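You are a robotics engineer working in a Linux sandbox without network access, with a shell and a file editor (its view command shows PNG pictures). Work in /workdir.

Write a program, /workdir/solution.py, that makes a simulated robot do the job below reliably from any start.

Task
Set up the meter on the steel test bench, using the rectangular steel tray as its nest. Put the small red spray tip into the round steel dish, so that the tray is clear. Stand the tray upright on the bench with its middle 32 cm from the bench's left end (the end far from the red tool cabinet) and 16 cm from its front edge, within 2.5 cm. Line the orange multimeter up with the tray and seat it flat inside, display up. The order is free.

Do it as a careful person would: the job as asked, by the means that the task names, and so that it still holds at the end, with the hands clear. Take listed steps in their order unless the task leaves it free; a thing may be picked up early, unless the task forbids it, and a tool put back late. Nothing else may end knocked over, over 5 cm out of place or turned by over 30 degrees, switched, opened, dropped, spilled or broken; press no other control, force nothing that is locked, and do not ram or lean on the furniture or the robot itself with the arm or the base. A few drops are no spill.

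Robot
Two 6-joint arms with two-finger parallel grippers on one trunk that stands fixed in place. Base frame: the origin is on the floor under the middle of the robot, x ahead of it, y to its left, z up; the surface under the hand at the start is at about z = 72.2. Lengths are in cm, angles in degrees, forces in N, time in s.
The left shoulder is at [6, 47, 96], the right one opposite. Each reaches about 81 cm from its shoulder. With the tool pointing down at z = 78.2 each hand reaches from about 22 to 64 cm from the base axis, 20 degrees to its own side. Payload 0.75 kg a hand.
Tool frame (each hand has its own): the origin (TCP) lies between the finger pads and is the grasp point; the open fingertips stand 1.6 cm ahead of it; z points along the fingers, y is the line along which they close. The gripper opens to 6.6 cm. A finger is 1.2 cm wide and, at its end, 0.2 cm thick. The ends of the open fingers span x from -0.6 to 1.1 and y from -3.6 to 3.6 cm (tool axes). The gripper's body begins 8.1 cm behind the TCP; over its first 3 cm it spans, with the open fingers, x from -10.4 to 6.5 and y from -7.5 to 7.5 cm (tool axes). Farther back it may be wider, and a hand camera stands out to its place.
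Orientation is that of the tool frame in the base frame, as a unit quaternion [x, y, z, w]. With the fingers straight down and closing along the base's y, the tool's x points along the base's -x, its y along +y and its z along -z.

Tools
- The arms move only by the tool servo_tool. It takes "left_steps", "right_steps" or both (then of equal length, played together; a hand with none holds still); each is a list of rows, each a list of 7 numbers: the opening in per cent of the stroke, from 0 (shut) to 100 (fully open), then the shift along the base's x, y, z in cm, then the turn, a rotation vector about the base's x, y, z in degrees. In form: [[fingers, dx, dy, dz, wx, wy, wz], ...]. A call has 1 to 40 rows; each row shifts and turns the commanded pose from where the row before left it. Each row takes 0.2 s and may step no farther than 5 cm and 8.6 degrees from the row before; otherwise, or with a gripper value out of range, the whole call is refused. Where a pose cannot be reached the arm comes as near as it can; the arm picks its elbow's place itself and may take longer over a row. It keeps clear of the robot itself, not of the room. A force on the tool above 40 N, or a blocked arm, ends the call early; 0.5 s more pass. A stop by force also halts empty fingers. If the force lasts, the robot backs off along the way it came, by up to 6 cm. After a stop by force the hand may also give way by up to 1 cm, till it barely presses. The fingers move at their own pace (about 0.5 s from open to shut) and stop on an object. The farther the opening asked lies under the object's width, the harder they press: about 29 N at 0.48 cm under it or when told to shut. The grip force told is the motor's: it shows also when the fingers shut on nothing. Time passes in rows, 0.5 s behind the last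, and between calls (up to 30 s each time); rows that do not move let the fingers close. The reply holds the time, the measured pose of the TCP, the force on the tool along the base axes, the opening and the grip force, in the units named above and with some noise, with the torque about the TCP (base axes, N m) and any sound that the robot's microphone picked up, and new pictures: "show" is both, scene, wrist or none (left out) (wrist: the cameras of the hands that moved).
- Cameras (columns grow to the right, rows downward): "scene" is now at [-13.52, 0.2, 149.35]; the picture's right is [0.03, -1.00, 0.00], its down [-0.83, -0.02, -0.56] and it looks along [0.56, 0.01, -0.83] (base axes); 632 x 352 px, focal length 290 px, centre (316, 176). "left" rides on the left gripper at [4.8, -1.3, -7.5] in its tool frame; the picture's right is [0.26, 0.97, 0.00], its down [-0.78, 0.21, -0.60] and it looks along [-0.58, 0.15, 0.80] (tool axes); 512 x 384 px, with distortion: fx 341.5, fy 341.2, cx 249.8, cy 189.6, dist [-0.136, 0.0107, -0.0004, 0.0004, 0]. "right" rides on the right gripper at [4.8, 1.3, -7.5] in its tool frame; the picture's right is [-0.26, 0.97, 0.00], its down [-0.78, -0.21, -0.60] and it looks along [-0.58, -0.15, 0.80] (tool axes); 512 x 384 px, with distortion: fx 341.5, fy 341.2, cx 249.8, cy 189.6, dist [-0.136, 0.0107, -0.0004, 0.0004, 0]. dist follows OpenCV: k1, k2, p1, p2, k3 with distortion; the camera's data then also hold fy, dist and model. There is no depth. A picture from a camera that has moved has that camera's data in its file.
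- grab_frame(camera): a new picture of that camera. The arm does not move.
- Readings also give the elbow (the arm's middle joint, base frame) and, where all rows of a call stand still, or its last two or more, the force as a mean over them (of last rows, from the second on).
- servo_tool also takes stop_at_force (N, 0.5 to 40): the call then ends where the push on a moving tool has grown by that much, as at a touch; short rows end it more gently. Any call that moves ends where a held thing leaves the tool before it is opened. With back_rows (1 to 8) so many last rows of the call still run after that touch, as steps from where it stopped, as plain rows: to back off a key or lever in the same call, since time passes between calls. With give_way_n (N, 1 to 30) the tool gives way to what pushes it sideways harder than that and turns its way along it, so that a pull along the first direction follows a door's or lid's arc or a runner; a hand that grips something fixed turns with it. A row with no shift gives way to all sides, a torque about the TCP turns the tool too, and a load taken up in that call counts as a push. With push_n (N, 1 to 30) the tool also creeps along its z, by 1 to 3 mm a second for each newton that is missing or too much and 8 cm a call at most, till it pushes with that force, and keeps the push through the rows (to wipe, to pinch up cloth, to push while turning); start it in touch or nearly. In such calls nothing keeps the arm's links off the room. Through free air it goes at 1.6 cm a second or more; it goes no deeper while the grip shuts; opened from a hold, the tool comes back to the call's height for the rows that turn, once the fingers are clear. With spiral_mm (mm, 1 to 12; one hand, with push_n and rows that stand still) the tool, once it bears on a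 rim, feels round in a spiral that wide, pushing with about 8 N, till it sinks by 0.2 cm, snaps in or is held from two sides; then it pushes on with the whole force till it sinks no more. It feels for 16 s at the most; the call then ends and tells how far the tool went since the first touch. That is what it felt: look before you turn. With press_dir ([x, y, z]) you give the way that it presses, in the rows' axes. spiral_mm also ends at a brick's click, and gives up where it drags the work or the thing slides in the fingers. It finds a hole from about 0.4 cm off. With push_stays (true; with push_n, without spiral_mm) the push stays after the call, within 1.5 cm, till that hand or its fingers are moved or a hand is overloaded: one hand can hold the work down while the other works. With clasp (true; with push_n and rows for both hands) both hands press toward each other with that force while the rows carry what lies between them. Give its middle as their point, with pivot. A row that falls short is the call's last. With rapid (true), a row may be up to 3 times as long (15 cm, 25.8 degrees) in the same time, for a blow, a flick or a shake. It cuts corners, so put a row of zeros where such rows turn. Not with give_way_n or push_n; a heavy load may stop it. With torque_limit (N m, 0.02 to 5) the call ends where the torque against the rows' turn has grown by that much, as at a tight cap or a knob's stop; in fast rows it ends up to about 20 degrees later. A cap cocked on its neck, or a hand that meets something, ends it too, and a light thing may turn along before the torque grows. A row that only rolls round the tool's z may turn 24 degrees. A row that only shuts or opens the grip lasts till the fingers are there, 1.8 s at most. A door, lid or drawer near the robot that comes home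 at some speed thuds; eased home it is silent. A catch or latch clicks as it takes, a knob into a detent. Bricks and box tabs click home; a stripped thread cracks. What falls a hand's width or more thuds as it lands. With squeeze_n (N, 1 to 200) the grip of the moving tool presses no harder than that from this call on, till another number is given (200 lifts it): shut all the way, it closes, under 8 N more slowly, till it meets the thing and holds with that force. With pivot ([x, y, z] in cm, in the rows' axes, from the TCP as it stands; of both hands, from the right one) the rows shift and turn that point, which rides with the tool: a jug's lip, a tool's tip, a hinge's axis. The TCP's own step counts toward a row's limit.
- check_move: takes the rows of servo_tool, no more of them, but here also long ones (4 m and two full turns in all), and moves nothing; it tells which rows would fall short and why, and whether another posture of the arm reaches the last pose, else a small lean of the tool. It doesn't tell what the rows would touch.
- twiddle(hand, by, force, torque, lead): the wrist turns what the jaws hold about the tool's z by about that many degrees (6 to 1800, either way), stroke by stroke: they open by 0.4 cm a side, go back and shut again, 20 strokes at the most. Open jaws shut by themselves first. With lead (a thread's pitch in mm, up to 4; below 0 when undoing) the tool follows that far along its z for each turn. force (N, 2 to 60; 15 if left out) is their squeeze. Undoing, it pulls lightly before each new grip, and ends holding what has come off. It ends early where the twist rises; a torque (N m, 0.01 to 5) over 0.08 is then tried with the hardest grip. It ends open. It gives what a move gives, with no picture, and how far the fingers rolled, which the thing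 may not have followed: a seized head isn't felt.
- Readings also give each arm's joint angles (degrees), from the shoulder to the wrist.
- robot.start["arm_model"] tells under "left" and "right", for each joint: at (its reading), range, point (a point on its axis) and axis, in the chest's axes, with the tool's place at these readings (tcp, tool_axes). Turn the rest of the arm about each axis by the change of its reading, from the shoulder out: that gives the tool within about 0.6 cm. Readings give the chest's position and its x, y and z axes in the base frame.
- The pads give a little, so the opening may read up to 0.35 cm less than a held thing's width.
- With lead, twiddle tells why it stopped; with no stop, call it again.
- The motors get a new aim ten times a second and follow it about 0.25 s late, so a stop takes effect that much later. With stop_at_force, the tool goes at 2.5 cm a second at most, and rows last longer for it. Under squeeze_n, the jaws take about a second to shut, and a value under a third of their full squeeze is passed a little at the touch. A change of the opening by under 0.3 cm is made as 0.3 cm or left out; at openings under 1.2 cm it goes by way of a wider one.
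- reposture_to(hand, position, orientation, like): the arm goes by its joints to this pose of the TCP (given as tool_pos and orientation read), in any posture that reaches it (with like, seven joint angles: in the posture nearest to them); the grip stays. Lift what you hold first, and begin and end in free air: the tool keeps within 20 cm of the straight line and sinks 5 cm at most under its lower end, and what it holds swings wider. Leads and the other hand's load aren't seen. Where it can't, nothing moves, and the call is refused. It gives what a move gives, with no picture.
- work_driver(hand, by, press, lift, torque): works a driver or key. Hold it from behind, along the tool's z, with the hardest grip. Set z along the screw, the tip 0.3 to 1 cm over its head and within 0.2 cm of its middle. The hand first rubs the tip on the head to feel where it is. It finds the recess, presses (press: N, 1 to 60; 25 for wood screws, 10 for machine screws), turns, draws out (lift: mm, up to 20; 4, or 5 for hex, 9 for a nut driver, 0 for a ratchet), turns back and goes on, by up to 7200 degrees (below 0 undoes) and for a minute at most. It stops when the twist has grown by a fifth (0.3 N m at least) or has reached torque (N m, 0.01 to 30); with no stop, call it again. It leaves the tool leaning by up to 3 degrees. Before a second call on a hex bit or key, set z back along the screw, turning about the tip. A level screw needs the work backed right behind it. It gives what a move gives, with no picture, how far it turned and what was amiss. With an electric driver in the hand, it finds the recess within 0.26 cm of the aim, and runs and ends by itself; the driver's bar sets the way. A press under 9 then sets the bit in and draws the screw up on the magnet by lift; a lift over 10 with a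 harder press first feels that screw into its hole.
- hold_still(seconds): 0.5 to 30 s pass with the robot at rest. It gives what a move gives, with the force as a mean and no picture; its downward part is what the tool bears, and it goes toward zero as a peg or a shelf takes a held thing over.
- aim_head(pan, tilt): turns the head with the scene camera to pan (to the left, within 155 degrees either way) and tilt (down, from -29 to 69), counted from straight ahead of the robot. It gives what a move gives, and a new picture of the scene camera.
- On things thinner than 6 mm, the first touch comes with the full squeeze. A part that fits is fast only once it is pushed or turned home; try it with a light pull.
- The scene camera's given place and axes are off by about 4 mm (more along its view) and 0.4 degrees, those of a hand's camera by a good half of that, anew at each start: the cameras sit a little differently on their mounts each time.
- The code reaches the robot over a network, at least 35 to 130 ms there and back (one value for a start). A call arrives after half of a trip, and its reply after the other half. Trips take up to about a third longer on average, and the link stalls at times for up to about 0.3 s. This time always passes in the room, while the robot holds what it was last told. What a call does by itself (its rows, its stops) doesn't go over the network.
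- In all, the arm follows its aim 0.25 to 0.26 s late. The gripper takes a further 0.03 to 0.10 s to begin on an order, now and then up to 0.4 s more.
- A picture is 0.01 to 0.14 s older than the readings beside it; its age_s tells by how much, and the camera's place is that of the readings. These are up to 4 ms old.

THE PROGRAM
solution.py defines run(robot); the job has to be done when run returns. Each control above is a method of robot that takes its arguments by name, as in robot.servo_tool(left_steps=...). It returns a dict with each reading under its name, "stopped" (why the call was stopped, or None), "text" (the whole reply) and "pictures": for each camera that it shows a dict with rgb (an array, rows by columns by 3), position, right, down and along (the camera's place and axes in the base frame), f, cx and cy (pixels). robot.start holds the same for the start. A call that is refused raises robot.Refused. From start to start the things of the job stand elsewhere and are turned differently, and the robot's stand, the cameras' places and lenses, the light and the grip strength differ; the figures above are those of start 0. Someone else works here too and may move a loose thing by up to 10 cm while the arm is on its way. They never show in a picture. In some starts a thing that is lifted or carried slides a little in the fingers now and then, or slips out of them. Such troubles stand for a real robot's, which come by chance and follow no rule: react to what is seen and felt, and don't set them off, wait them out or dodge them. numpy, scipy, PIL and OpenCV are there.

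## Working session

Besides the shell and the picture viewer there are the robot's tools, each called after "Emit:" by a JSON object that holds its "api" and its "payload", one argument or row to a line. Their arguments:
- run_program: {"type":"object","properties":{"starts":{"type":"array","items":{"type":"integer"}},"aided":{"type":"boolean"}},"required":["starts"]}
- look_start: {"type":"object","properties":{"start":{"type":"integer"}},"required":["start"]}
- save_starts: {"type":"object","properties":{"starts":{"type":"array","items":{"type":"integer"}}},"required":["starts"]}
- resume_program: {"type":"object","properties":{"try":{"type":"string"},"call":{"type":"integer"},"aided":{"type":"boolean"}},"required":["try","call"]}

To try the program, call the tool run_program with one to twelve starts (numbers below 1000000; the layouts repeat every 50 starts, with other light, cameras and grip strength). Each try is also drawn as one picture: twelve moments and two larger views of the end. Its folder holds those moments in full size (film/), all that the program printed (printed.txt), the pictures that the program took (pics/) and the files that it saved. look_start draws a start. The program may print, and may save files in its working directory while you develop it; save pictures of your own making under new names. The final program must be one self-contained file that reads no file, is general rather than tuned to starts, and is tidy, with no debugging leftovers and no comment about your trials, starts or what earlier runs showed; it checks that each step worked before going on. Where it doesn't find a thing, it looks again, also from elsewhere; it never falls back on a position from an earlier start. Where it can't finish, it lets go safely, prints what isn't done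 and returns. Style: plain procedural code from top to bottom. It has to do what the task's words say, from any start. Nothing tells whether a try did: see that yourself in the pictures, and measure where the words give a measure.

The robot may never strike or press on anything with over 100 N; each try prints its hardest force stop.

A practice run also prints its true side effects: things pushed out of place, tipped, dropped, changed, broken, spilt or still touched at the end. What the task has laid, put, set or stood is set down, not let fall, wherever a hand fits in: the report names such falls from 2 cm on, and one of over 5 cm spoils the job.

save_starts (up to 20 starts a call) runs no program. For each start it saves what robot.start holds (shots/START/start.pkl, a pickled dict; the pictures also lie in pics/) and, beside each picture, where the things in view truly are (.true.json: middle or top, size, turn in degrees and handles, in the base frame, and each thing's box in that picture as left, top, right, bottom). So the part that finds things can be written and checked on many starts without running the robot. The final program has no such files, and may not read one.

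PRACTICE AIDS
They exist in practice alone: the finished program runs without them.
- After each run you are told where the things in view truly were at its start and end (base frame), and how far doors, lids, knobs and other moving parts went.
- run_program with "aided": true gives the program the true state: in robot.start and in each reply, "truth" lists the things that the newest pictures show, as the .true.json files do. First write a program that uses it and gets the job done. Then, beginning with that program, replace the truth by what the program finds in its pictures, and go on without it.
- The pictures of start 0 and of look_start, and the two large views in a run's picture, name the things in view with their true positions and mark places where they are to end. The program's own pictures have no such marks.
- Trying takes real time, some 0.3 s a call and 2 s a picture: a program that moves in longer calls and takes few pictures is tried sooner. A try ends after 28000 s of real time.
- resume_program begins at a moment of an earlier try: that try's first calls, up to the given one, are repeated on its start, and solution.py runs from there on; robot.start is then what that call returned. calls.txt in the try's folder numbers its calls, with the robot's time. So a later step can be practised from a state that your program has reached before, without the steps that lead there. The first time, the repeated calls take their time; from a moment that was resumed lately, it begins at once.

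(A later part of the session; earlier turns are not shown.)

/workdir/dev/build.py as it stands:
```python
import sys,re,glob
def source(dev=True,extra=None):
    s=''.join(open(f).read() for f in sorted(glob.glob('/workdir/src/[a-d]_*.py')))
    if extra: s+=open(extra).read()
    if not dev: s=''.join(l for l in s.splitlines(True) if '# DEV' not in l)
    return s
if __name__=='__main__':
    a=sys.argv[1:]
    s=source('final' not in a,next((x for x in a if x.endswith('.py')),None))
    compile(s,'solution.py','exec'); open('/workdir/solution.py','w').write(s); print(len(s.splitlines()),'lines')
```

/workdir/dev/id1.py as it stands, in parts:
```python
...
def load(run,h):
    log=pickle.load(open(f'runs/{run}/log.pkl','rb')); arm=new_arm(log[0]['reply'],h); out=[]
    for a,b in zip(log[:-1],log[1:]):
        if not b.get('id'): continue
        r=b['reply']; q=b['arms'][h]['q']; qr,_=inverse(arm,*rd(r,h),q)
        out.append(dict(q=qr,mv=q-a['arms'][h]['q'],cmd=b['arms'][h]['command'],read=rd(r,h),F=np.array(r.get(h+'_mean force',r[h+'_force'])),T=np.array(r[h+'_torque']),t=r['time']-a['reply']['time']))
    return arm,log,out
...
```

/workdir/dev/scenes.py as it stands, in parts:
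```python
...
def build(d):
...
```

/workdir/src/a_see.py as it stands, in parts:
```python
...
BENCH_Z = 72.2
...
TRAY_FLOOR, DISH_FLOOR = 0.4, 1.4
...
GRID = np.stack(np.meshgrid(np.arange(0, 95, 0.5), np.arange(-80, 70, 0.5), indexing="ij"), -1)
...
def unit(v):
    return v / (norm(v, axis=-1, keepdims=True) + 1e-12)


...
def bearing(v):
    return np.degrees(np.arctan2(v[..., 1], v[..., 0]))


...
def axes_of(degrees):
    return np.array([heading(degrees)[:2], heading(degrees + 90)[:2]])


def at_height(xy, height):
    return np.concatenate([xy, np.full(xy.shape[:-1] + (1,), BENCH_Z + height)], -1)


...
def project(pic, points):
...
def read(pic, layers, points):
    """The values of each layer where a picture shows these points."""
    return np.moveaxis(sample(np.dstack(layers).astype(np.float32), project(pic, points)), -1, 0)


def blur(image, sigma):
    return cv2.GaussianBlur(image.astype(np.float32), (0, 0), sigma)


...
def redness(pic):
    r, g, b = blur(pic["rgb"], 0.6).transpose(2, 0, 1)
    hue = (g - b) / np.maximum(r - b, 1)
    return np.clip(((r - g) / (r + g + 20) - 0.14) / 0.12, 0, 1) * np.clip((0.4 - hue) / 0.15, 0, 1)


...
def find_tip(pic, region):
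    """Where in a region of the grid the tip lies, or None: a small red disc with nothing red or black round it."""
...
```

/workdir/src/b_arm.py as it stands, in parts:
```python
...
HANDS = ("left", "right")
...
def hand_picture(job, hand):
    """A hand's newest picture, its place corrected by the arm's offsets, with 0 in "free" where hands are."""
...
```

```bash
cd /workdir; cat src/a_see.py
```

```text
"""Sets up the multimeter in the steel tray.

The meter is slid into line beside the tray's place with shut fingers, the tray is carried there by one wall, and
the red tip is put into the dish. The meter is wider than a gripper opens, so both hands then clasp it between
their lower fingertips and seat it. Before each step the head camera surveys the bench, which also checks the
step before; the hand cameras refine what it found.
Poses of things are [x, y, z of the underside, heading of the short axis, tilt about x, tilt about y].
"""
import cv2
import numpy as np
from numpy.linalg import norm
from scipy.spatial.transform import Rotation as Rot
import copy, pickle, time  # DEV
LOG = []  # DEV
np.set_printoptions(precision=2, suppress=True, linewidth=220)  # DEV

BENCH_Z = 72.2
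BENCH_DEPTH = 57.5                       # the robot's platform hides the front edge, so it is reckoned from the back
FROM_LEFT, FROM_FRONT = 32.0, 16.0
METER = np.array([4.9, 8.0, 5.6])        # half width, half length, height
PLATE = np.array([3.8, 6.83, 4.65])      # the meter's dark face: half width, half length, height
DISPLAY = np.array([3.05, 2.5, 5.97])    # half width, from, to
TRAY = np.array([6.48, 8.98, 3.5])       # half width, half length, height
DISH = np.array([7.4, 7.4, 4.2])
TIP = np.array([1.5, 1.5, 3.0])
TRAY_FLOOR, DISH_FLOOR = 0.4, 1.4
PLATFORM = np.array([18.7, 78.0, 84.0])  # the robot's own platform: front, underside, top
MOTOR = np.array([14.0, 78.0])           # the fixed motor begins this far from the bench's front edge and left end
GRID = np.stack(np.meshgrid(np.arange(0, 95, 0.5), np.arange(-80, 70, 0.5), indexing="ij"), -1)
UP = np.array([0.0, 0.0, 1.0])
FLAT = np.array([1, 1, 1e-3, 1, 1e-3, 1e-3])
SURE = 0.55                              # the score from which the tray or the dish counts as found


# ---------------------------------------------------------------- geometry

def unit(v):
    return v / (norm(v, axis=-1, keepdims=True) + 1e-12)


def heading(degrees):
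    angle = np.radians(degrees)
    return np.stack([np.cos(angle), np.sin(angle), 0 * angle], -1)


def bearing(v):
    return np.degrees(np.arctan2(v[..., 1], v[..., 0]))


def wrap(degrees, period=360):
    return (degrees + period / 2) % period - period / 2


def spin(vector):
    return cv2.Rodrigues(np.array(vector, float))[0]


def spin_of(matrix):
    return Rot.from_matrix(matrix).as_rotvec()


def axes_of(degrees):
    return np.array([heading(degrees)[:2], heading(degrees + 90)[:2]])


def at_height(xy, height):
    return np.concatenate([xy, np.full(xy.shape[:-1] + (1,), BENCH_Z + height)], -1)


def flat_pose(xy, turn=0.0):
    return np.array([xy[0], xy[1], BENCH_Z, turn, 0, 0], float)


def place(points, pose, pivot=None):
    """Model points at one pose or many; the tilt turns about pivot."""
    many = pose.reshape(-1, 6)
    zero = np.zeros(len(many))
    turn = Rot.from_rotvec(np.c_[zero, zero, many[:, 3]], degrees=True).as_matrix()
    tilt = Rot.from_rotvec(np.c_[many[:, 4:6], zero], degrees=True).as_matrix()
    about = many[:, None, :3] if pivot is None else pivot
    out = (points @ turn.transpose(0, 2, 1) + many[:, None, :3] - about) @ tilt.transpose(0, 2, 1) + about
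    return out.reshape(pose.shape[:-1] + points.shape)


def outline(half_x, y0, y1, z, spacing, radius=0.01):
    """Points along a rectangle with rounded corners, and their outward normals."""
    corners = np.array([[-half_x, y0, z], [half_x, y0, z], [half_x, y1, z], [-half_x, y1, z]])
    points = np.vstack([np.linspace(a, b, max(2, int(norm(b - a) / spacing)) + 2)[1:-1]
                        for a, b in zip(corners, np.roll(corners, -1, 0))])
    core = np.clip(points, corners[0] + [radius, radius, 0], corners[2] - [radius, radius, 0])
    normals = unit(points - core)
    return core + radius * normals, normals


def underside(poses, spacing=1.0):
    """Points round the meter's underside at one pose or many."""
    return place(outline(METER[0], -METER[1], METER[1], 0, spacing, 1.5)[0], poses)


def beyond(xy, pose, size):
    """How far points lie outside a thing's footprint; below zero inside it."""
    over = np.abs((xy[..., :2] - pose[:2]) @ axes_of(pose[3]).T) - size[:2] + 1.5
    return norm(np.maximum(over, 0), axis=-1) + np.minimum(over.max(-1), 0) - 1.5


def disc(radius):
    return cv2.getStructuringElement(cv2.MORPH_ELLIPSE, (int(4 * radius) + 1,) * 2)


# ---------------------------------------------------------------- pictures

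def project(pic, points):
    q = (points - pic["position"]) @ np.array([pic["right"], pic["down"], pic["along"]]).T
    depth = np.maximum(q[..., 2], 0.5)
    x, y = q[..., 0] / depth, q[..., 1] / depth
    if "dist" in pic:
        k1, k2, p1, p2 = pic["dist"][:4]
        r = np.minimum(x * x + y * y, 2.0)
        s = 1 + k1 * r + k2 * r * r
        x, y = x * s + 2 * p1 * x * y + p2 * (r + 2 * x * x), y * s + p1 * (r + 2 * y * y) + 2 * p2 * x * y
    return np.stack([pic["cx"] + pic["f"] * x, pic["cy"] + pic.get("fy", pic["f"]) * y], -1)


def sample(image, pixels):
    """Bilinear values of an image at any array of pixels."""
    flat = pixels.reshape(-1, 2).astype(np.float32)
    n = len(flat)
    flat = np.vstack([flat, np.zeros((-n % 512, 2), np.float32)]).reshape(-1, 512, 2)
    out = cv2.remap(image, flat, None, cv2.INTER_LINEAR, borderMode=cv2.BORDER_CONSTANT, borderValue=0)
    return out.reshape((-1,) + image.shape[2:])[:n].reshape(pixels.shape[:-1] + image.shape[2:])


def read(pic, layers, points):
    """The values of each layer where a picture shows these points."""
    return np.moveaxis(sample(np.dstack(layers).astype(np.float32), project(pic, points)), -1, 0)


def blur(image, sigma):
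    return cv2.GaussianBlur(image.astype(np.float32), (0, 0), sigma)


def lightness(pic, sigma):
    return blur(np.log(pic["rgb"].mean(2) + 8.0), sigma)


def orangeness(pic):
    r, g, b = blur(pic["rgb"], 0.6).transpose(2, 0, 1)
    hue = (g - b) / np.maximum(r - b, 1)
    vivid = np.clip(((r - b) / (r + g + b + 25) - 0.17) / 0.12, 0, 1)
    return vivid * np.clip((hue - 0.2) / 0.15, 0, 1) * np.clip((0.95 - hue) / 0.15, 0, 1)


def redness(pic):
    r, g, b = blur(pic["rgb"], 0.6).transpose(2, 0, 1)
    hue = (g - b) / np.maximum(r - b, 1)
    return np.clip(((r - g) / (r + g + 20) - 0.14) / 0.12, 0, 1) * np.clip((0.4 - hue) / 0.15, 0, 1)


def against_bench(pic):
    """How much lighter and how much bluer than the bench each pixel of a scene picture is."""
    logs = blur(np.log(pic["rgb"] + 8.0), 0.7)
    middle = read(pic, [logs, pic["free"]], at_height(GRID[66:120, 110:210], 0))
    logs -= np.median(middle[:3, middle[3] > 0.99], axis=1)
    return logs.mean(2), logs[..., 2] - logs[..., 0]


def without(pic, pose, size, margin=0.3):
    """A picture in which a thing no longer counts as free view."""
    ring = outline(size[0] + margin, -size[1] - margin, size[1] + margin, 0, 1.0, 1.5)[0]
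    points = place(np.vstack([ring, ring + UP * min(size[2], PLATE[2])]), pose)
    points = points[(points - pic["position"]) @ pic["along"] > 1]
    free = pic["free"].copy()
    if len(points) > 2:
        cv2.fillConvexPoly(free, cv2.convexHull(project(pic, points).astype(np.int32)), 0)
    return dict(pic, free=free)


# ---------------------------------------------------------------- fitting models

def search(score, guess, spread, rounds=9, count=900):
    """Cross-entropy search for the pose with the best score."""
    rng = np.random.default_rng(0)
    poses = guess + rng.normal(size=(3 * count, 6)) * spread
    for k in range(rounds):
        value = score(poses) - 0.006 * (((poses - guess) / spread) ** 2).sum(1)
        best = poses[np.argsort(-value)[:40]]
        step = (best[rng.integers(0, 40, count)] - best[rng.integers(0, 40, count)]) * 0.5
        step += rng.normal(size=(count, 6)) * spread * 0.1 * 0.7 ** k
        poses = np.vstack([best, best[rng.integers(0, 20, count)] + step])
    return best[0], score(best[:1])[0]


def scan(score, places, turns):
    """The best pose near the best of many places, and its score."""
    poses = np.vstack([np.c_[at_height(places, 0), np.tile([turn, 0, 0], (len(places), 1))] for turn in turns])
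    values = np.concatenate([score(part) for part in np.array_split(poses, len(poses) // 4000 + 1)])
    found = []
    for _ in range(6):
        best = poses[values.argmax()]
        values[norm(poses[:, :2] - best[:2], axis=1) < 3] = -9
        found.append(search(score, best, FLAT * [1.5, 1.5, 1, 8, 1, 1], 6, 200))
    return max(found, key=lambda pair: pair[1])


def fit_edges(pic, points, normals, respond, pose, guess, spread, pivot, reaches):
    """Draws a model's edges onto the picture's. Gives the pose, its covariance, the share of the edges
    in view, and the share of these that were found."""
    tangents = np.cross(UP, normals)
    for reach in reaches:
        at = project(pic, place(points, pose, pivot))
        across = unit(project(pic, place(points + 0.02 * tangents, pose, pivot)) - at)[:, ::-1] * [1, -1]
        across *= np.sign(((project(pic, place(points + 0.02 * normals, pose, pivot)) - at) * across).sum(1))[:, None]
        offsets = np.arange(-reach - 1, reach + 1.01, 0.25)
        pixels = at[:, None] + offsets[:, None] * across[:, None]
        strength = respond(pixels)
        free = sample(pic["free"], pixels).min(1) > 0.99
        peak = (strength * np.exp(-0.5 * (offsets / (1.2 * reach)) ** 2)).argmax(1)
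        top = strength[np.arange(len(peak)), peak]
        near = np.clip(strength - 0.6 * top[:, None], 0, None) * (np.abs(offsets - offsets[peak, None]) < 1.6)
        target = at + ((near * offsets).sum(1) / (near.sum(1) + 1e-9))[:, None] * across
        found = free & (top > 1)
        for _ in range(4):
            trial = project(pic, place(points, pose + np.vstack([np.zeros(6), 0.01 * np.eye(6)]), pivot))
            miss = ((trial - target) * across).sum(-1)
            slope = (miss[1:] - miss[0]).T / 0.01
            weight = found * np.minimum(top / 3, 1) / (1 + (miss[0] / max(0.3 * reach, 0.5)) ** 2) ** 2
            firmness = slope.T @ (slope * weight[:, None])
            pull = slope.T @ (weight * miss[0]) + (pose - guess) / spread ** 2
            pose = pose - np.linalg.solve(firmness + np.diag(1 / spread ** 2), pull)
    return {"pose": pose, "doubt": np.linalg.inv(firmness / 4 + np.diag(0.1 / spread ** 2)), "view": free.mean(),
            "found": (found & (np.abs(miss[0]) < 1.2)).sum() / max(free.sum(), 1)}


def best_fit(fits, guess, spread):
    return max(fits, key=lambda fit: fit["found"] - 0.02 * norm((fit["pose"] - guess) / spread) ** 2)


def fit_meter(pic, guess, spread, pivot=None):
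    """Fits the meter near a guess: first by its colours, then by the edges of its face and display."""
    scale = pic["f"] / norm(guess[:3] - pic["position"])
    eye = (pic["position"] - guess[:3]) @ spin(UP * np.radians(guess[3]))
    plate, plate_out = outline(PLATE[0], -PLATE[1], PLATE[1], PLATE[2], 0.5)
    plate[(plate_out * (eye - plate)).sum(1) > 0, 2] -= 0.2
    window, window_out = outline(*DISPLAY, PLATE[2] + 0.17, 0.4)
    edges, brighter = np.vstack([plate, window]), np.vstack([plate_out, -window_out])
    ring, out = outline(METER[0] - 0.3, 0.3 - METER[1], METER[1] - 0.3, 3.4, 1.6)
    ring = ring[(out * unit(eye - ring)).sum(1) > -0.35]
    face = np.array([[x, y, PLATE[2]] for x in (-3.1, -1, 1, 3.1) for y in (-6.1, -3.5, -1, 1.7)])
    glass = np.array([[x, y, PLATE[2]] for x in (-2.4, -0.8, 0.8, 2.4) for y in (3.1, 4.2, 5.3)])
    around, out = outline(METER[0] + 1, -METER[1] - 1, METER[1] + 1, 2.2, 2.5)
    around[:, 2] -= 2 * np.clip(out @ unit(eye), 0, 1)
    groups = [ring, face, glass, around, (edges + 0.4 * brighter)[::3], (edges - 0.4 * brighter)[::3]]
    probes, parts = np.vstack(groups), np.cumsum([len(group) for group in groups[:-1]])
    logs = blur(np.log(pic["rgb"] + 10.0), max(0.5, 0.17 * scale))
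    orange = blur(orangeness(pic), max(0.5, 0.25 * scale))
    layers = np.dstack([orange, logs[..., 1], np.ones_like(orange), logs[..., 0]]) * pic["free"][..., None]

    def score(poses):
        *patches, bright, dark = np.split(sample(layers, project(pic, place(probes, poses, pivot))), parts, 1)
        r, f, g, a = (patch.sum(1).T for patch in patches)  # ring, face, glass, around: orange, light, count
        contrast = np.clip(g[1] / (g[2] + 0.01) - f[1] / (f[2] + 0.01), -1, 1.3)
        contrast *= np.minimum(g[2] / 6, 1) * np.minimum(f[2] / 6, 1)
        seen = bright[..., 2] * dark[..., 2] > 0.99
        steps = (np.clip(2 * (bright - dark)[..., 3], -1, 1) * seen).mean(1) / (0.7 * seen.mean(1) + 0.3)
        stray = f[0] / len(face) + g[0] / len(glass) + a[0] / len(around)
        return r[0] / (0.7 * r[2] + 0.3 * len(ring)) + 0.5 * contrast + 2 * steps - stray

    red, green = blur(pic["rgb"][..., 0], 0.6), blur(pic["rgb"][..., 1], 0.6)

    def respond(pixels):
        return np.gradient(np.vstack([sample(red, pixels[:len(plate)]), sample(green, pixels[len(plate):])]), axis=1)

    reaches = np.maximum(max(2.0, 0.6 * scale) * np.array([1, 0.5, 0.25, 0]), 1.5)
    seeds = search(score, guess, spread)[0], search(score, guess, spread / 4, 6, 300)[0], guess
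    fits = [fit_edges(pic, edges, brighter, respond, pose, guess, spread, pivot, reaches) for pose in seeds]
    return best_fit(fits, guess, spread)


def fit_tray(pic, guess, spread, pivot):
    """Fits the tray near a guess in a hand's picture, by its thin bright rim and the foot of its far wall."""
    scale = pic["f"] / norm(guess[:3] - pic["position"])
    light = lightness(pic, 1.0)
    rim, out = outline(TRAY[0], -TRAY[1], TRAY[1], TRAY[2] - 0.03, 0.4, 1.5)
    far = (unit(place(rim, guess) - pic["position"]) * place(out, guess * [0, 0, 0, 1, 0, 0])).sum(1) > 0.25
    foot = (rim - 0.55 * out - (TRAY[2] - 0.7) * UP)[far][::2]
    probes, weights = np.vstack([rim[::2], foot]), np.r_[np.ones(len(rim[::2])), np.full(len(foot), 0.8)]
    edges = np.clip(np.hypot(*np.gradient(light)) / 0.03, 0, 1) + np.clip((light - lightness(pic, 3.0)) / 0.06, 0, 1)
    free = cv2.erode(pic["free"], np.ones((7, 7)))
    layers = np.dstack([blur(edges, 0.12 * scale) * free, free])

    def score(poses):
        value, seen = np.average(sample(layers, project(pic, place(probes, poses, pivot))), 1, weights).T
        return value / (0.7 * seen + 0.3)

    def respond(pixels):
        profile = cv2.blur(sample(light, pixels), (1, 3))
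        padded = np.pad(profile, ((0, 0), (10, 10)), "edge")
        before, after = padded[:, :-20], padded[:, 20:]
        return np.maximum(profile - (before + after) / 2, 0) / 0.03 + np.abs(after - before) / 0.2

    return best_fit([fit_edges(pic, rim, out, respond, pose, guess, spread, pivot, [max(4, 0.3 * scale), 3.5, 3])
                     for pose in (search(score, guess, spread)[0], guess)], guess, spread)


# ---------------------------------------------------------------- finding things

def find_bench(pic):
    """The bench's turn and how far out its back edge and its left end lie, or None. Beyond them it is paler."""
    light, blue = against_bench(pic)

    def steps(turn, along, across, axis):
        grid = np.stack(np.meshgrid(along, across, indexing="ij"), -1) @ axes_of(turn)
        pale, free = np.moveaxis(read(pic, [light + 2 * blue, pic["free"]], at_height(grid, 0)), axis + 1, 1)
        inside = np.clip((0.6 - np.abs(pale[:-7])) / 0.3, 0, 1) * free[:-7] * free[7:]
        return (np.clip(pale[7:] - pale[5:-2], -0.5, 0.5) * inside).mean(1)

    along, across, turns = np.arange(50, 105, 0.25), np.arange(-10, 70, 0.25), np.arange(-9, 9.1, 3)
    backs = np.array([steps(turn, along, across[:160], 0) for turn in turns])
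    k, edge = np.unravel_index(backs.argmax(), backs.shape)
    lefts = steps(turns[k], along[edge + 5] - np.arange(2, 26, 0.5), across, 1)
    if min(backs.max(), lefts.max()) < 0.06:
        return None
    return {"turn": turns[k], "back": along[edge + 5], "left": across[lefts.argmax() + 5]}


def from_corner(bench, xy):
    """How far points lie from the bench's front edge and from its left end."""
    along, across = np.moveaxis(xy[..., :2] @ axes_of(bench["turn"]).T, -1, 0)
    return along - bench["back"] + BENCH_DEPTH, bench["left"] - across


def on_bench(bench, xy, margin):
    front, left = from_corner(bench, xy)
    return (front > margin) & (front < BENCH_DEPTH - margin) & (left > margin)


def by_motor(bench, xy, margin):
    front, left = from_corner(bench, xy)
    return (front > MOTOR[0] - margin) & (left > MOTOR[1] - margin)


def find_meter(pic, bench):
    """The meter's pose anywhere on the bench, or None."""
    orange, free = read(pic, [orangeness(pic), pic["free"]], at_height(GRID, 3))
    ring = cv2.circle(np.zeros((41, 41), np.float32), (20, 20), 13, 1, 10)
    middle = GRID.reshape(-1, 2)[(cv2.filter2D(orange * free, -1, ring) * on_bench(bench, GRID, 0)).argmax()]
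    for spread in (FLAT * [3, 3, 1, 45, 1, 1], np.array([3, 3, 1.5, 45, 10, 10])):
        fits = [fit_meter(pic, flat_pose(middle, turn), spread) for turn in range(0, 360, 60)]
        fit = max(fits, key=lambda fit: fit["found"] * fit["view"] ** 0.5)
        print("   meter", fit["pose"], fit["view"], fit["found"])  # DEV
        if fit["view"] > 0.4 and fit["found"] > 0.8:
            return fit["pose"]
    return None


def find_tray(pic, bench):
    """The tray's likeliest pose in a scene picture, and its score: dark walls round a plain, pale floor."""
    free = cv2.erode(pic["free"], np.ones((3, 3)))
    dark = np.clip((lightness(pic, 2.5) - lightness(pic, 0.7)) / 0.12, -1, 1)
    pale = np.clip(against_bench(pic)[0] / 0.15, -1, 1)
    layers = np.dstack([dark * free, 0.25 + 0.75 * free, (0.2 * pale - 0.7 * np.abs(dark)) * free])
    rim, out = outline(TRAY[0] - 0.1, 0.1 - TRAY[1], TRAY[1] - 0.1, 2.7, 2.0)
    floor = np.array([[x, y, 2.0] for x in (-3.5, 0, 3.5) for y in (-6, -3, 3, 6)])
    probes = np.vstack([rim, rim - 1.2 * UP, floor])

    def score(poses):
        walls, inside = np.split(sample(layers, project(pic, place(probes, poses))), [2 * len(rim)], 1)
        toward = unit(pic["position"] - poses[:, :3])
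        facing = np.abs((place(out, poses * [0, 0, 0, 1, 0, 0]) * toward[:, None]).sum(-1))
        weight = np.tile(np.minimum(facing + 0.1, 0.35), 2)
        return (walls[..., 0] * weight).sum(1) / (walls[..., 1] * weight).sum(1) + inside[..., 2].mean(1)

    places = np.stack(np.meshgrid(np.arange(22, 72, 0.8), np.arange(-25, 50, 0.8)), -1)
    return scan(score, places[on_bench(bench, places, 4)], np.arange(0, 180, 7.5))


def find_dish(pic, bench):
    """The dish's likeliest pose in a scene picture, and its score: a bright round rim, a pale floor, bench round it."""
    layers = np.dstack([against_bench(pic)[0], pic["free"]])
    ring = heading(np.arange(0, 360, 12))
    rings = [ring * (DISH[0] + wider) + UP * DISH[2] for wider in (-0.3, 0.8, 2.6)]
    probes = np.vstack([*rings, ring * 3.5 + [1, 0, DISH_FLOOR]])

    def score(poses):
        light, free = sample(layers, project(pic, place(probes, poses))).reshape(-1, 4, len(ring), 2).T
        rim, outside, around, floor = np.moveaxis(light, 1, 0)
        value = np.clip((rim - outside) / 0.1, -1, 1) + np.clip(floor / 0.4, -0.5, 0.5)
        value -= np.clip(-around / 0.3 - 1, 0, 1)
        return (value * free.min(1)).sum(0) / np.maximum(free.min(1).sum(0), 22) / 1.5

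    places = GRID[44:, 80:]
    return scan(score, places[on_bench(bench, places, 5) & ~by_motor(bench, places, 3)], [0])


def find_vessels(pic, bench):
    """The dish and the tray, each with its score. Either may pass for the other, so both orders of search are tried."""
    dish, tray = find_dish(pic, bench), find_tray(pic, bench)
    pairs = [(dish, find_tray(without(pic, dish[0], DISH), bench)),
             (find_dish(without(pic, tray[0], TRAY), bench), tray)]
    print("   vessels", *["dish %s %.2f tray %s %.2f;" % (d[0][:2], d[1], t[0][[0, 1, 3]], t[1]) for d, t in pairs])  # DEV
    return max(pairs, key=lambda pair: pair[0][1] + pair[1][1])


def find_tip(pic, region):
    """Where in a region of the grid the tip lies, or None: a small red disc with nothing red or black round it."""
    light = lightness(pic, 0.7)
    black = light < np.median(light[pic["free"] > 0]) - 0.9
    red, black = read(pic, [redness(pic) * pic["free"], black * pic["free"]], at_height(GRID, TRAY_FLOOR + 0.3))
    ring = np.float32(disc(3.5) - np.pad(disc(2), 3))
    value = cv2.filter2D(red, -1, np.float32(disc(1.5))) / 4 - cv2.filter2D(red + 0.4 * black, -1, ring) / 4
    value *= region
    middle = GRID.reshape(-1, 2)[value.argmax()]
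    print("   tip", middle, value.max())  # DEV
    if value.max() < 1.0:
        return None
    fine = middle + np.stack(np.meshgrid(*[np.arange(-2.5, 2.51, 0.1)] * 2), -1)
    red = read(pic, [redness(pic), pic["free"]], at_height(fine, TRAY_FLOOR + 0.55))[0]
    hull = cv2.moments(cv2.convexHull(fine[red > 0.5 * red.max()].astype(np.float32)))
    return np.array([hull["m10"], hull["m01"]]) / hull["m00"] if hull["m00"] > 0.5 else None


def clutter_heights(pic, bench):
    """Heights over the grid of the motor and of the dark and the coloured things, with a margin round them."""
    light, blue, free = read(pic, [*against_bench(pic), pic["free"]], at_height(GRID, 1))
    shown = (free > 0.9) & on_bench(bench, GRID, 1.5)
    dark = np.uint8((blue > 0.16) & (light < 0.5) & shown)
    heights = cv2.morphologyEx(dark | ((blue < -0.16) & shown), cv2.MORPH_OPEN, disc(0.5)) * np.float32(3.6)
    heights[cv2.morphologyEx(dark, cv2.MORPH_OPEN, disc(3.5)) > 0] = 9
    return np.maximum(cv2.dilate(heights, disc(1)), 30 * by_motor(bench, GRID, 0))
```

```bash
cd /workdir; python3 - <<'E'
from PIL import Image
ims=[Image.open(f'runs/047_start82/pics/{n}_left.png') for n in ('028','030','031','044')]
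W=Image.new('RGB',(1024,768))
for i,m in enumerate(ims): W.paste(m,((i%2)*512,(i//2)*384))
W.save('viz/t82.png')
E
cat runs/047_start82/pics/031_left.true.json 2>/dev/null | head -50; for r in runs/04[27]_start*; do python3 - $r <<'E'
import sys,re
r=sys.argv[1]
import os
f=r+'/dev.txt'
if os.path.exists(f):
    print(r,[l.strip() for l in open(f) if 'tip width' in l][:8])
E
done
```

```text
runs/047_start132 ['tip width 2.56', 'tip width 2.56', 'tip width 2.56', 'tip width 2.56', 'tip width 2.56']
runs/047_start32 ['tip width 2.65', 'tip width 2.65', 'tip width 2.65', 'tip width 2.65', 'tip width 2.65']
runs/047_start51 ['tip width 2.65', 'tip width 2.65', 'tip width 2.65', 'tip width 2.65', 'tip width 2.65']
runs/047_start78 ['tip width 2.62', 'tip width 2.62', 'tip width 2.62', 'tip width 2.62', 'tip width 2.62']
runs/047_start81 ['tip width 2.66', 'tip width 2.66', 'tip width 2.66', 'tip width 2.66', 'tip width 2.66']
runs/047_start82 ['tip width 0.0', 'tip width 0.0', 'tip width 0.0', 'tip width 0.0', 'tip width 0.0', 'tip width 1.04', 'tip width 1.04', 'tip width 1.04']
runs/047_start86 ['tip width 2.63', 'tip width 2.63', 'tip width 2.63', 'tip width 2.63', 'tip width 2.63']
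runs/047_start89 ['tip width 2.61', 'tip width 2.61', 'tip width 2.61', 'tip width 2.61', 'tip width 2.61']
```

View /workdir/viz/t82.png

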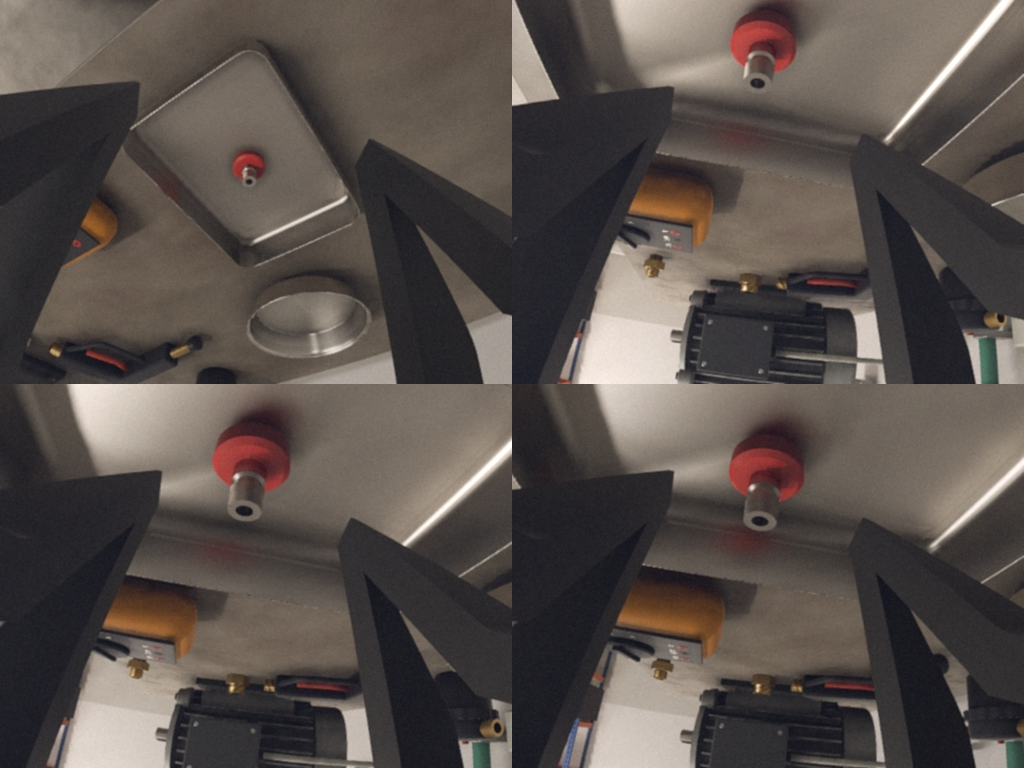

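```bash
cd /workdir; python3 - <<'E'
import json,glob
f=glob.glob('shots/0/pics/*scene.true.json')[0]
for t in json.load(open(f)) if isinstance(json.load(open(f)),list) else json.load(open(f)).get('things',[]):
    if 'tip' in t['name']: print(t)
E
ls -d runs/*/log.pkl | wc -l; ls -d runs/03*/log.pkl runs/04*/log.pkl | sed 's/runs.//; s/.log.pkl//' | tr '\n' ' '
cat > dev/tp.py <<'E'
import pickle, numpy as np, sys, glob, io, contextlib
sys.path.insert(0,'/workdir/dev')
import build
exec(build.source(False))
np.set_printoptions(precision=2,suppress=True,linewidth=200)
def measure(pic, xy):
    fine = xy + np.stack(np.meshgrid(*[np.arange(-2.5, 2.51, 0.04)] * 2), -1)
    red = read(pic, [redness(pic), pic["free"]], at_height(fine, TRAY_FLOOR + 0.55))[0]
    pts=fine[red > 0.5 * red.max()]
    n=unit(xy-pic["position"][:2]); side=np.array([-n[1],n[0]])
    return np.ptp(pts@side), np.ptp(pts@n)
for r in sys.argv[1:]:
    L=pickle.load(open(r,'rb'))
    for i,l in enumerate(L[:-3]):
        for h in HANDS:
            a=l['job'][h]; tip=l['job']['tip']
            if tip is None or h not in l['reply']['pictures']: continue
            if norm(a['p'][:2]-tip)<4.5 and 76.5<a['p'][2]<78.6 and a['width']>3.5 and L[i+2]['job'][h]['grip']==0 and L[i+1]['job'][h]['grip']>0:
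                out=[]
                for k in (i-2,i-1,i):
                    job=dict(L[k]['job'],reply=L[k]['reply'])
                    if h not in job['reply']['pictures']: out.append('   -     '); continue
                    pic=hand_picture(job,h)
                    xy=find_tip(pic,norm(GRID-tip,axis=-1)<6)
                    out.append('%.2f %.2f h%.1f'%(*measure(pic,xy),pic['position'][2]-BENCH_Z-0.95) if xy is not None else 'none')
                z=a['R'][:,2]
                print(r.split('/')[1],i,h,'lean %2.0f'%np.degrees(np.arccos(-z[2])),' | '.join(out),'width',L[i+2]['job'][h]['width'],'zmiss %.2f'%L[i+2]['job'][h]['miss'][2],'xymiss',L[i+2]['job'][h]['miss'][:2]@axes_of(bearing(-a['R'][:,0])).T)
E
python3 dev/tp.py runs/047*/log.pkl runs/039*/log.pkl runs/038*/log.pkl
```

```text
{'name': 'red spray tip', 'centre': [38.6, 22.0, 74.0], 'size': [2.8, 2.8, 2.9], 'yaw': -90.0, 'tilt': 0, 'foot_top_z': [72.6, 75.5], 'box': [248, 167, 257, 177]}
157
030_start0 030_start1 030_start12 030_start17 030_start22 030_start26 030_start5 030_start7 031_start51 031_start58 031_start60 031_start61 031_start64 031_start65 031_start66 031_start69 031_start70 031_start71 031_start73 031_start74 033_start74 034_start100 034_start101 034_start109 034_start118 035_start102 035_start103 035_start104 035_start105 035_start106 035_start107 035_start109 035_start112 035_start113 035_start118 035_start124 035_start151 036_start110 036_start111 036_start114 036_start115 036_start116 036_start119 037_start110 037_start111 037_start114 037_start119 038_start110 038_start111 038_start114 038_start115 038_start116 038_start119 039_start200 039_start201 039_start208 039_start217 039_start220 039_start221 039_start222 039_start223 039_start225 039_start226 039_start227 039_start228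 043_start32 043_start39 047_start132 047_start32 047_start51 047_start78 047_start81 047_start82 047_start86 047_start89 047_start132 23 left lean 36 2.89 3.02 h25.0 | 2.93 4.14 h9.9 | 2.99 4.42 h7.5 width 2.56 zmiss -0.23 xymiss [-0.11  0.11]
047_start32 31 left lean 27 2.88 2.98 h25.1 | 2.89 3.28 h11.8 | 2.94 3.92 h8.9 width 2.65 zmiss -0.04 xymiss [-0.09 -0.09]
047_start51 23 left lean 27 2.82 2.98 h25.1 | 2.89 3.21 h12.0 | 2.94 3.63 h9.0 width 2.65 zmiss -0.04 xymiss [ 0.02 -0.09]
047_start78 50 left lean 36 2.90 3.02 h24.9 | 2.94 4.26 h9.9 | 3.01 4.38 h7.4 width 2.62 zmiss -0.11 xymiss [-0.15  0.03]
047_start81 50 right lean 27 2.89 3.32 h21.6 | 2.89 3.77 h11.8 | 2.89 4.12 h9.2 width 2.66 zmiss -0.09 xymiss [ 0.03 -0.55]
047_start82 23 left lean 27 2.87 3.02 h25.1 | 2.81 3.04 h11.8 | 2.86 3.68 h9.1 width 0.0 zmiss -0.05 xymiss [0.21 0.08]
047_start82 32 left lean 27 2.87 2.99 h25.2 | 2.81 3.19 h11.7 | 2.82 3.44 h9.0 width 0.0 zmiss -0.12 xymiss [-0.14 -0.22]
047_start82 41 left lean 27 4.67 3.00 h24.9 | 2.88 3.15 h11.9 | 2.89 4.26 h9.0 width 0.0 zmiss -0.01 xymiss [-0.05 -0.05]
047_start82 60 left lean 36 4.38 3.79 h25.1 | 2.89 3.32 h10.3 | 2.88 4.04 h7.7 width 0.0 zmiss -0.05 xymiss [ 0.11 -0.08]
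047_start82 79 left lean 36 4.56 4.03 h25.2 | 2.85 3.31 h10.1 | 2.85 3.50 h7.7 width 0.0 zmiss -0.09 xymiss [0.1 0. ]
047_start82 88 left lean 27 4.35 3.64 h24.7 | 3.41 4.12 h11.5 | 3.46 4.22 h8.7 width 1.04 zmiss -0.26 xymiss [-0.06  0.06]
047_start86 39 left lean 36 2.89 3.04 h25.0 | 2.92 4.11 h10.1 | 2.98 4.39 h7.6 width 2.63 zmiss -0.12 xymiss [-0.08 -0.12]
047_start89 39 left lean 27 2.87 2.98 h25.3 | 2.80 3.08 h11.9 | 2.82 3.50 h9.2 width 2.61 zmiss 0.21 xymiss [ 0.03 -0.02]
039_start200 39 left lean 18 2.87 2.91 h25.1 | 2.93 3.14 h13.2 | 2.96 3.36 h10.4 width 2.62 zmiss -0.08 xymiss [-0.  0.]
039_start201 34 left lean 27 2.92 3.08 h25.1 | 2.89 3.32 h11.8 | 2.90 3.73 h9.1 width 2.64 zmiss 0.11 xymiss [-0.07 -0.02]
039_start208 23 right lean 27 2.91 3.06 h25.0 | 2.96 4.36 h11.7 | 2.99 4.57 h8.9 width 2.64 zmiss -0.14 xymiss [-0.09  0.03]
039_start217 39 left lean  9 2.87 3.01 h24.9 | 2.92 2.90 h14.5 | 2.91 3.00 h11.5 width 2.66 zmiss 0.02 xymiss [-0.01 -0.03]
039_start220 15 right lean 27 2.93 3.10 h24.9 | 2.89 4.08 h11.6 | 2.88 4.43 h8.9 width 2.62 zmiss -0.10 xymiss [-0.02 -0.02]
039_start221 31 left lean 18 2.83 2.91 h25.1 | 2.91 3.06 h13.3 | 2.92 3.17 h10.3 width 2.62 zmiss -0.00 xymiss [ 0.03 -0.08]
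039_start222 23 left lean 36 2.85 2.97 h25.0 | 2.98 3.50 h10.0 | 3.08 4.33 h7.4 width 2.48 zmiss -0.08 xymiss [-0.03 -0.04]
039_start223 23 left lean 27 2.85 2.98 h25.2 | 2.89 3.23 h11.7 | 2.94 3.34 h9.0 width 2.62 zmiss 0.03 xymiss [-0.18 -0.04]
039_start225 15 left lean 27 2.88 2.97 h25.0 | 2.89 3.26 h11.8 | 2.96 3.84 h9.1 width 2.63 zmiss 0.01 xymiss [-0.12  0.01]
039_start226 39 right lean 27 2.89 3.02 h25.0 | 2.91 3.85 h12.0 | 2.92 4.22 h9.1 width 2.65 zmiss -0.09 xymiss [0.06 0.08]
039_start227 23 left lean 27 2.88 3.01 h24.7 | 2.89 3.21 h11.8 | 2.93 3.81 h9.0 width 2.64 zmiss -0.02 xymiss [0.02 0.1 ]
039_start228 47 left lean 18 2.89 2.98 h24.9 | 2.87 3.03 h13.2 | 2.88 3.11 h10.3 width 2.63 zmiss -0.04 xymiss [ 0.08 -0.04]
038_start110 23 left lean  9 2.83 2.89 h25.2 | 2.92 2.85 h14.4 | 2.95 2.96 h11.3 width 2.63 zmiss -0.03 xymiss [-0.   -0.03]
038_start111 43 left lean 27 2.85 2.91 h25.0 | 2.83 3.20 h12.0 | 2.89 3.79 h9.1 width 2.62 zmiss -0.07 xymiss [-0.06  0.08]
038_start114 31 left lean 27 2.88 2.96 h25.2 | 2.86 3.22 h12.0 | 2.92 3.72 h9.0 width 2.63 zmiss 0.00 xymiss [-0.01  0.05]
038_start115 31 left lean 18 2.87 2.99 h25.2 | 2.92 3.08 h13.5 | 2.91 3.31 h10.5 width 2.62 zmiss -0.00 xymiss [ 0.07 -0.11]
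038_start116 39 right lean 36 2.92 3.26 h22.3 | 2.98 4.84 h10.3 | 3.00 4.82 h7.6 width 2.62 zmiss -0.08 xymiss [-0.08 -0.03]
038_start119 43 right lean 27 2.92 3.08 h24.8 | 2.90 4.05 h12.0 | 2.92 4.43 h9.1 width 2.66 zmiss -0.10 xymiss [-0.16  0.2 ]
```

```bash
cd /workdir; cat > dev/tp2.py <<'E'
import pickle, numpy as np, sys
sys.path.insert(0,'/workdir/dev')
import build
exec(build.source(False))
from PIL import Image
cases=[('047_start82',23,'left'),('047_start82',88,'left'),('047_start78',50,'left'),('038_start116',39,'right'),('047_start82',87,'left'),('038_start110',23,'left')]
rows=[]
for r,i,h in cases:
    l=pickle.load(open(f'/workdir/runs/{r}/log.pkl','rb'))[i]
    job=dict(l['job'],reply=l['reply']); pic=hand_picture(job,h)
    xy=find_tip(pic,norm(GRID-job['tip'],axis=-1)<6)
    c=project(pic,at_height(xy,0.95)).astype(int)
    rgb=blur(pic['rgb'],0.6); R,G=rgb[...,0],rgb[...,1]
    sat=np.clip((R-G)/(R+G+20)/0.6,0,1)
    def crop(m):
        m=np.uint8(m if m.ndim==3 else np.dstack([m*255]*3)); m=np.pad(m,((80,80),(80,80),(0,0)))
        return cv2.resize(m[c[1]:c[1]+160,c[0]:c[0]+160],(256,256),interpolation=cv2.INTER_CUBIC)
    rows.append(np.vstack([crop(pic['rgb']),crop(redness(pic)),crop(sat)]))
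Image.fromarray(np.hstack(rows)).save('/workdir/viz/tp2.png')
E
python3 dev/tp2.py
```

```text
(no output)
```

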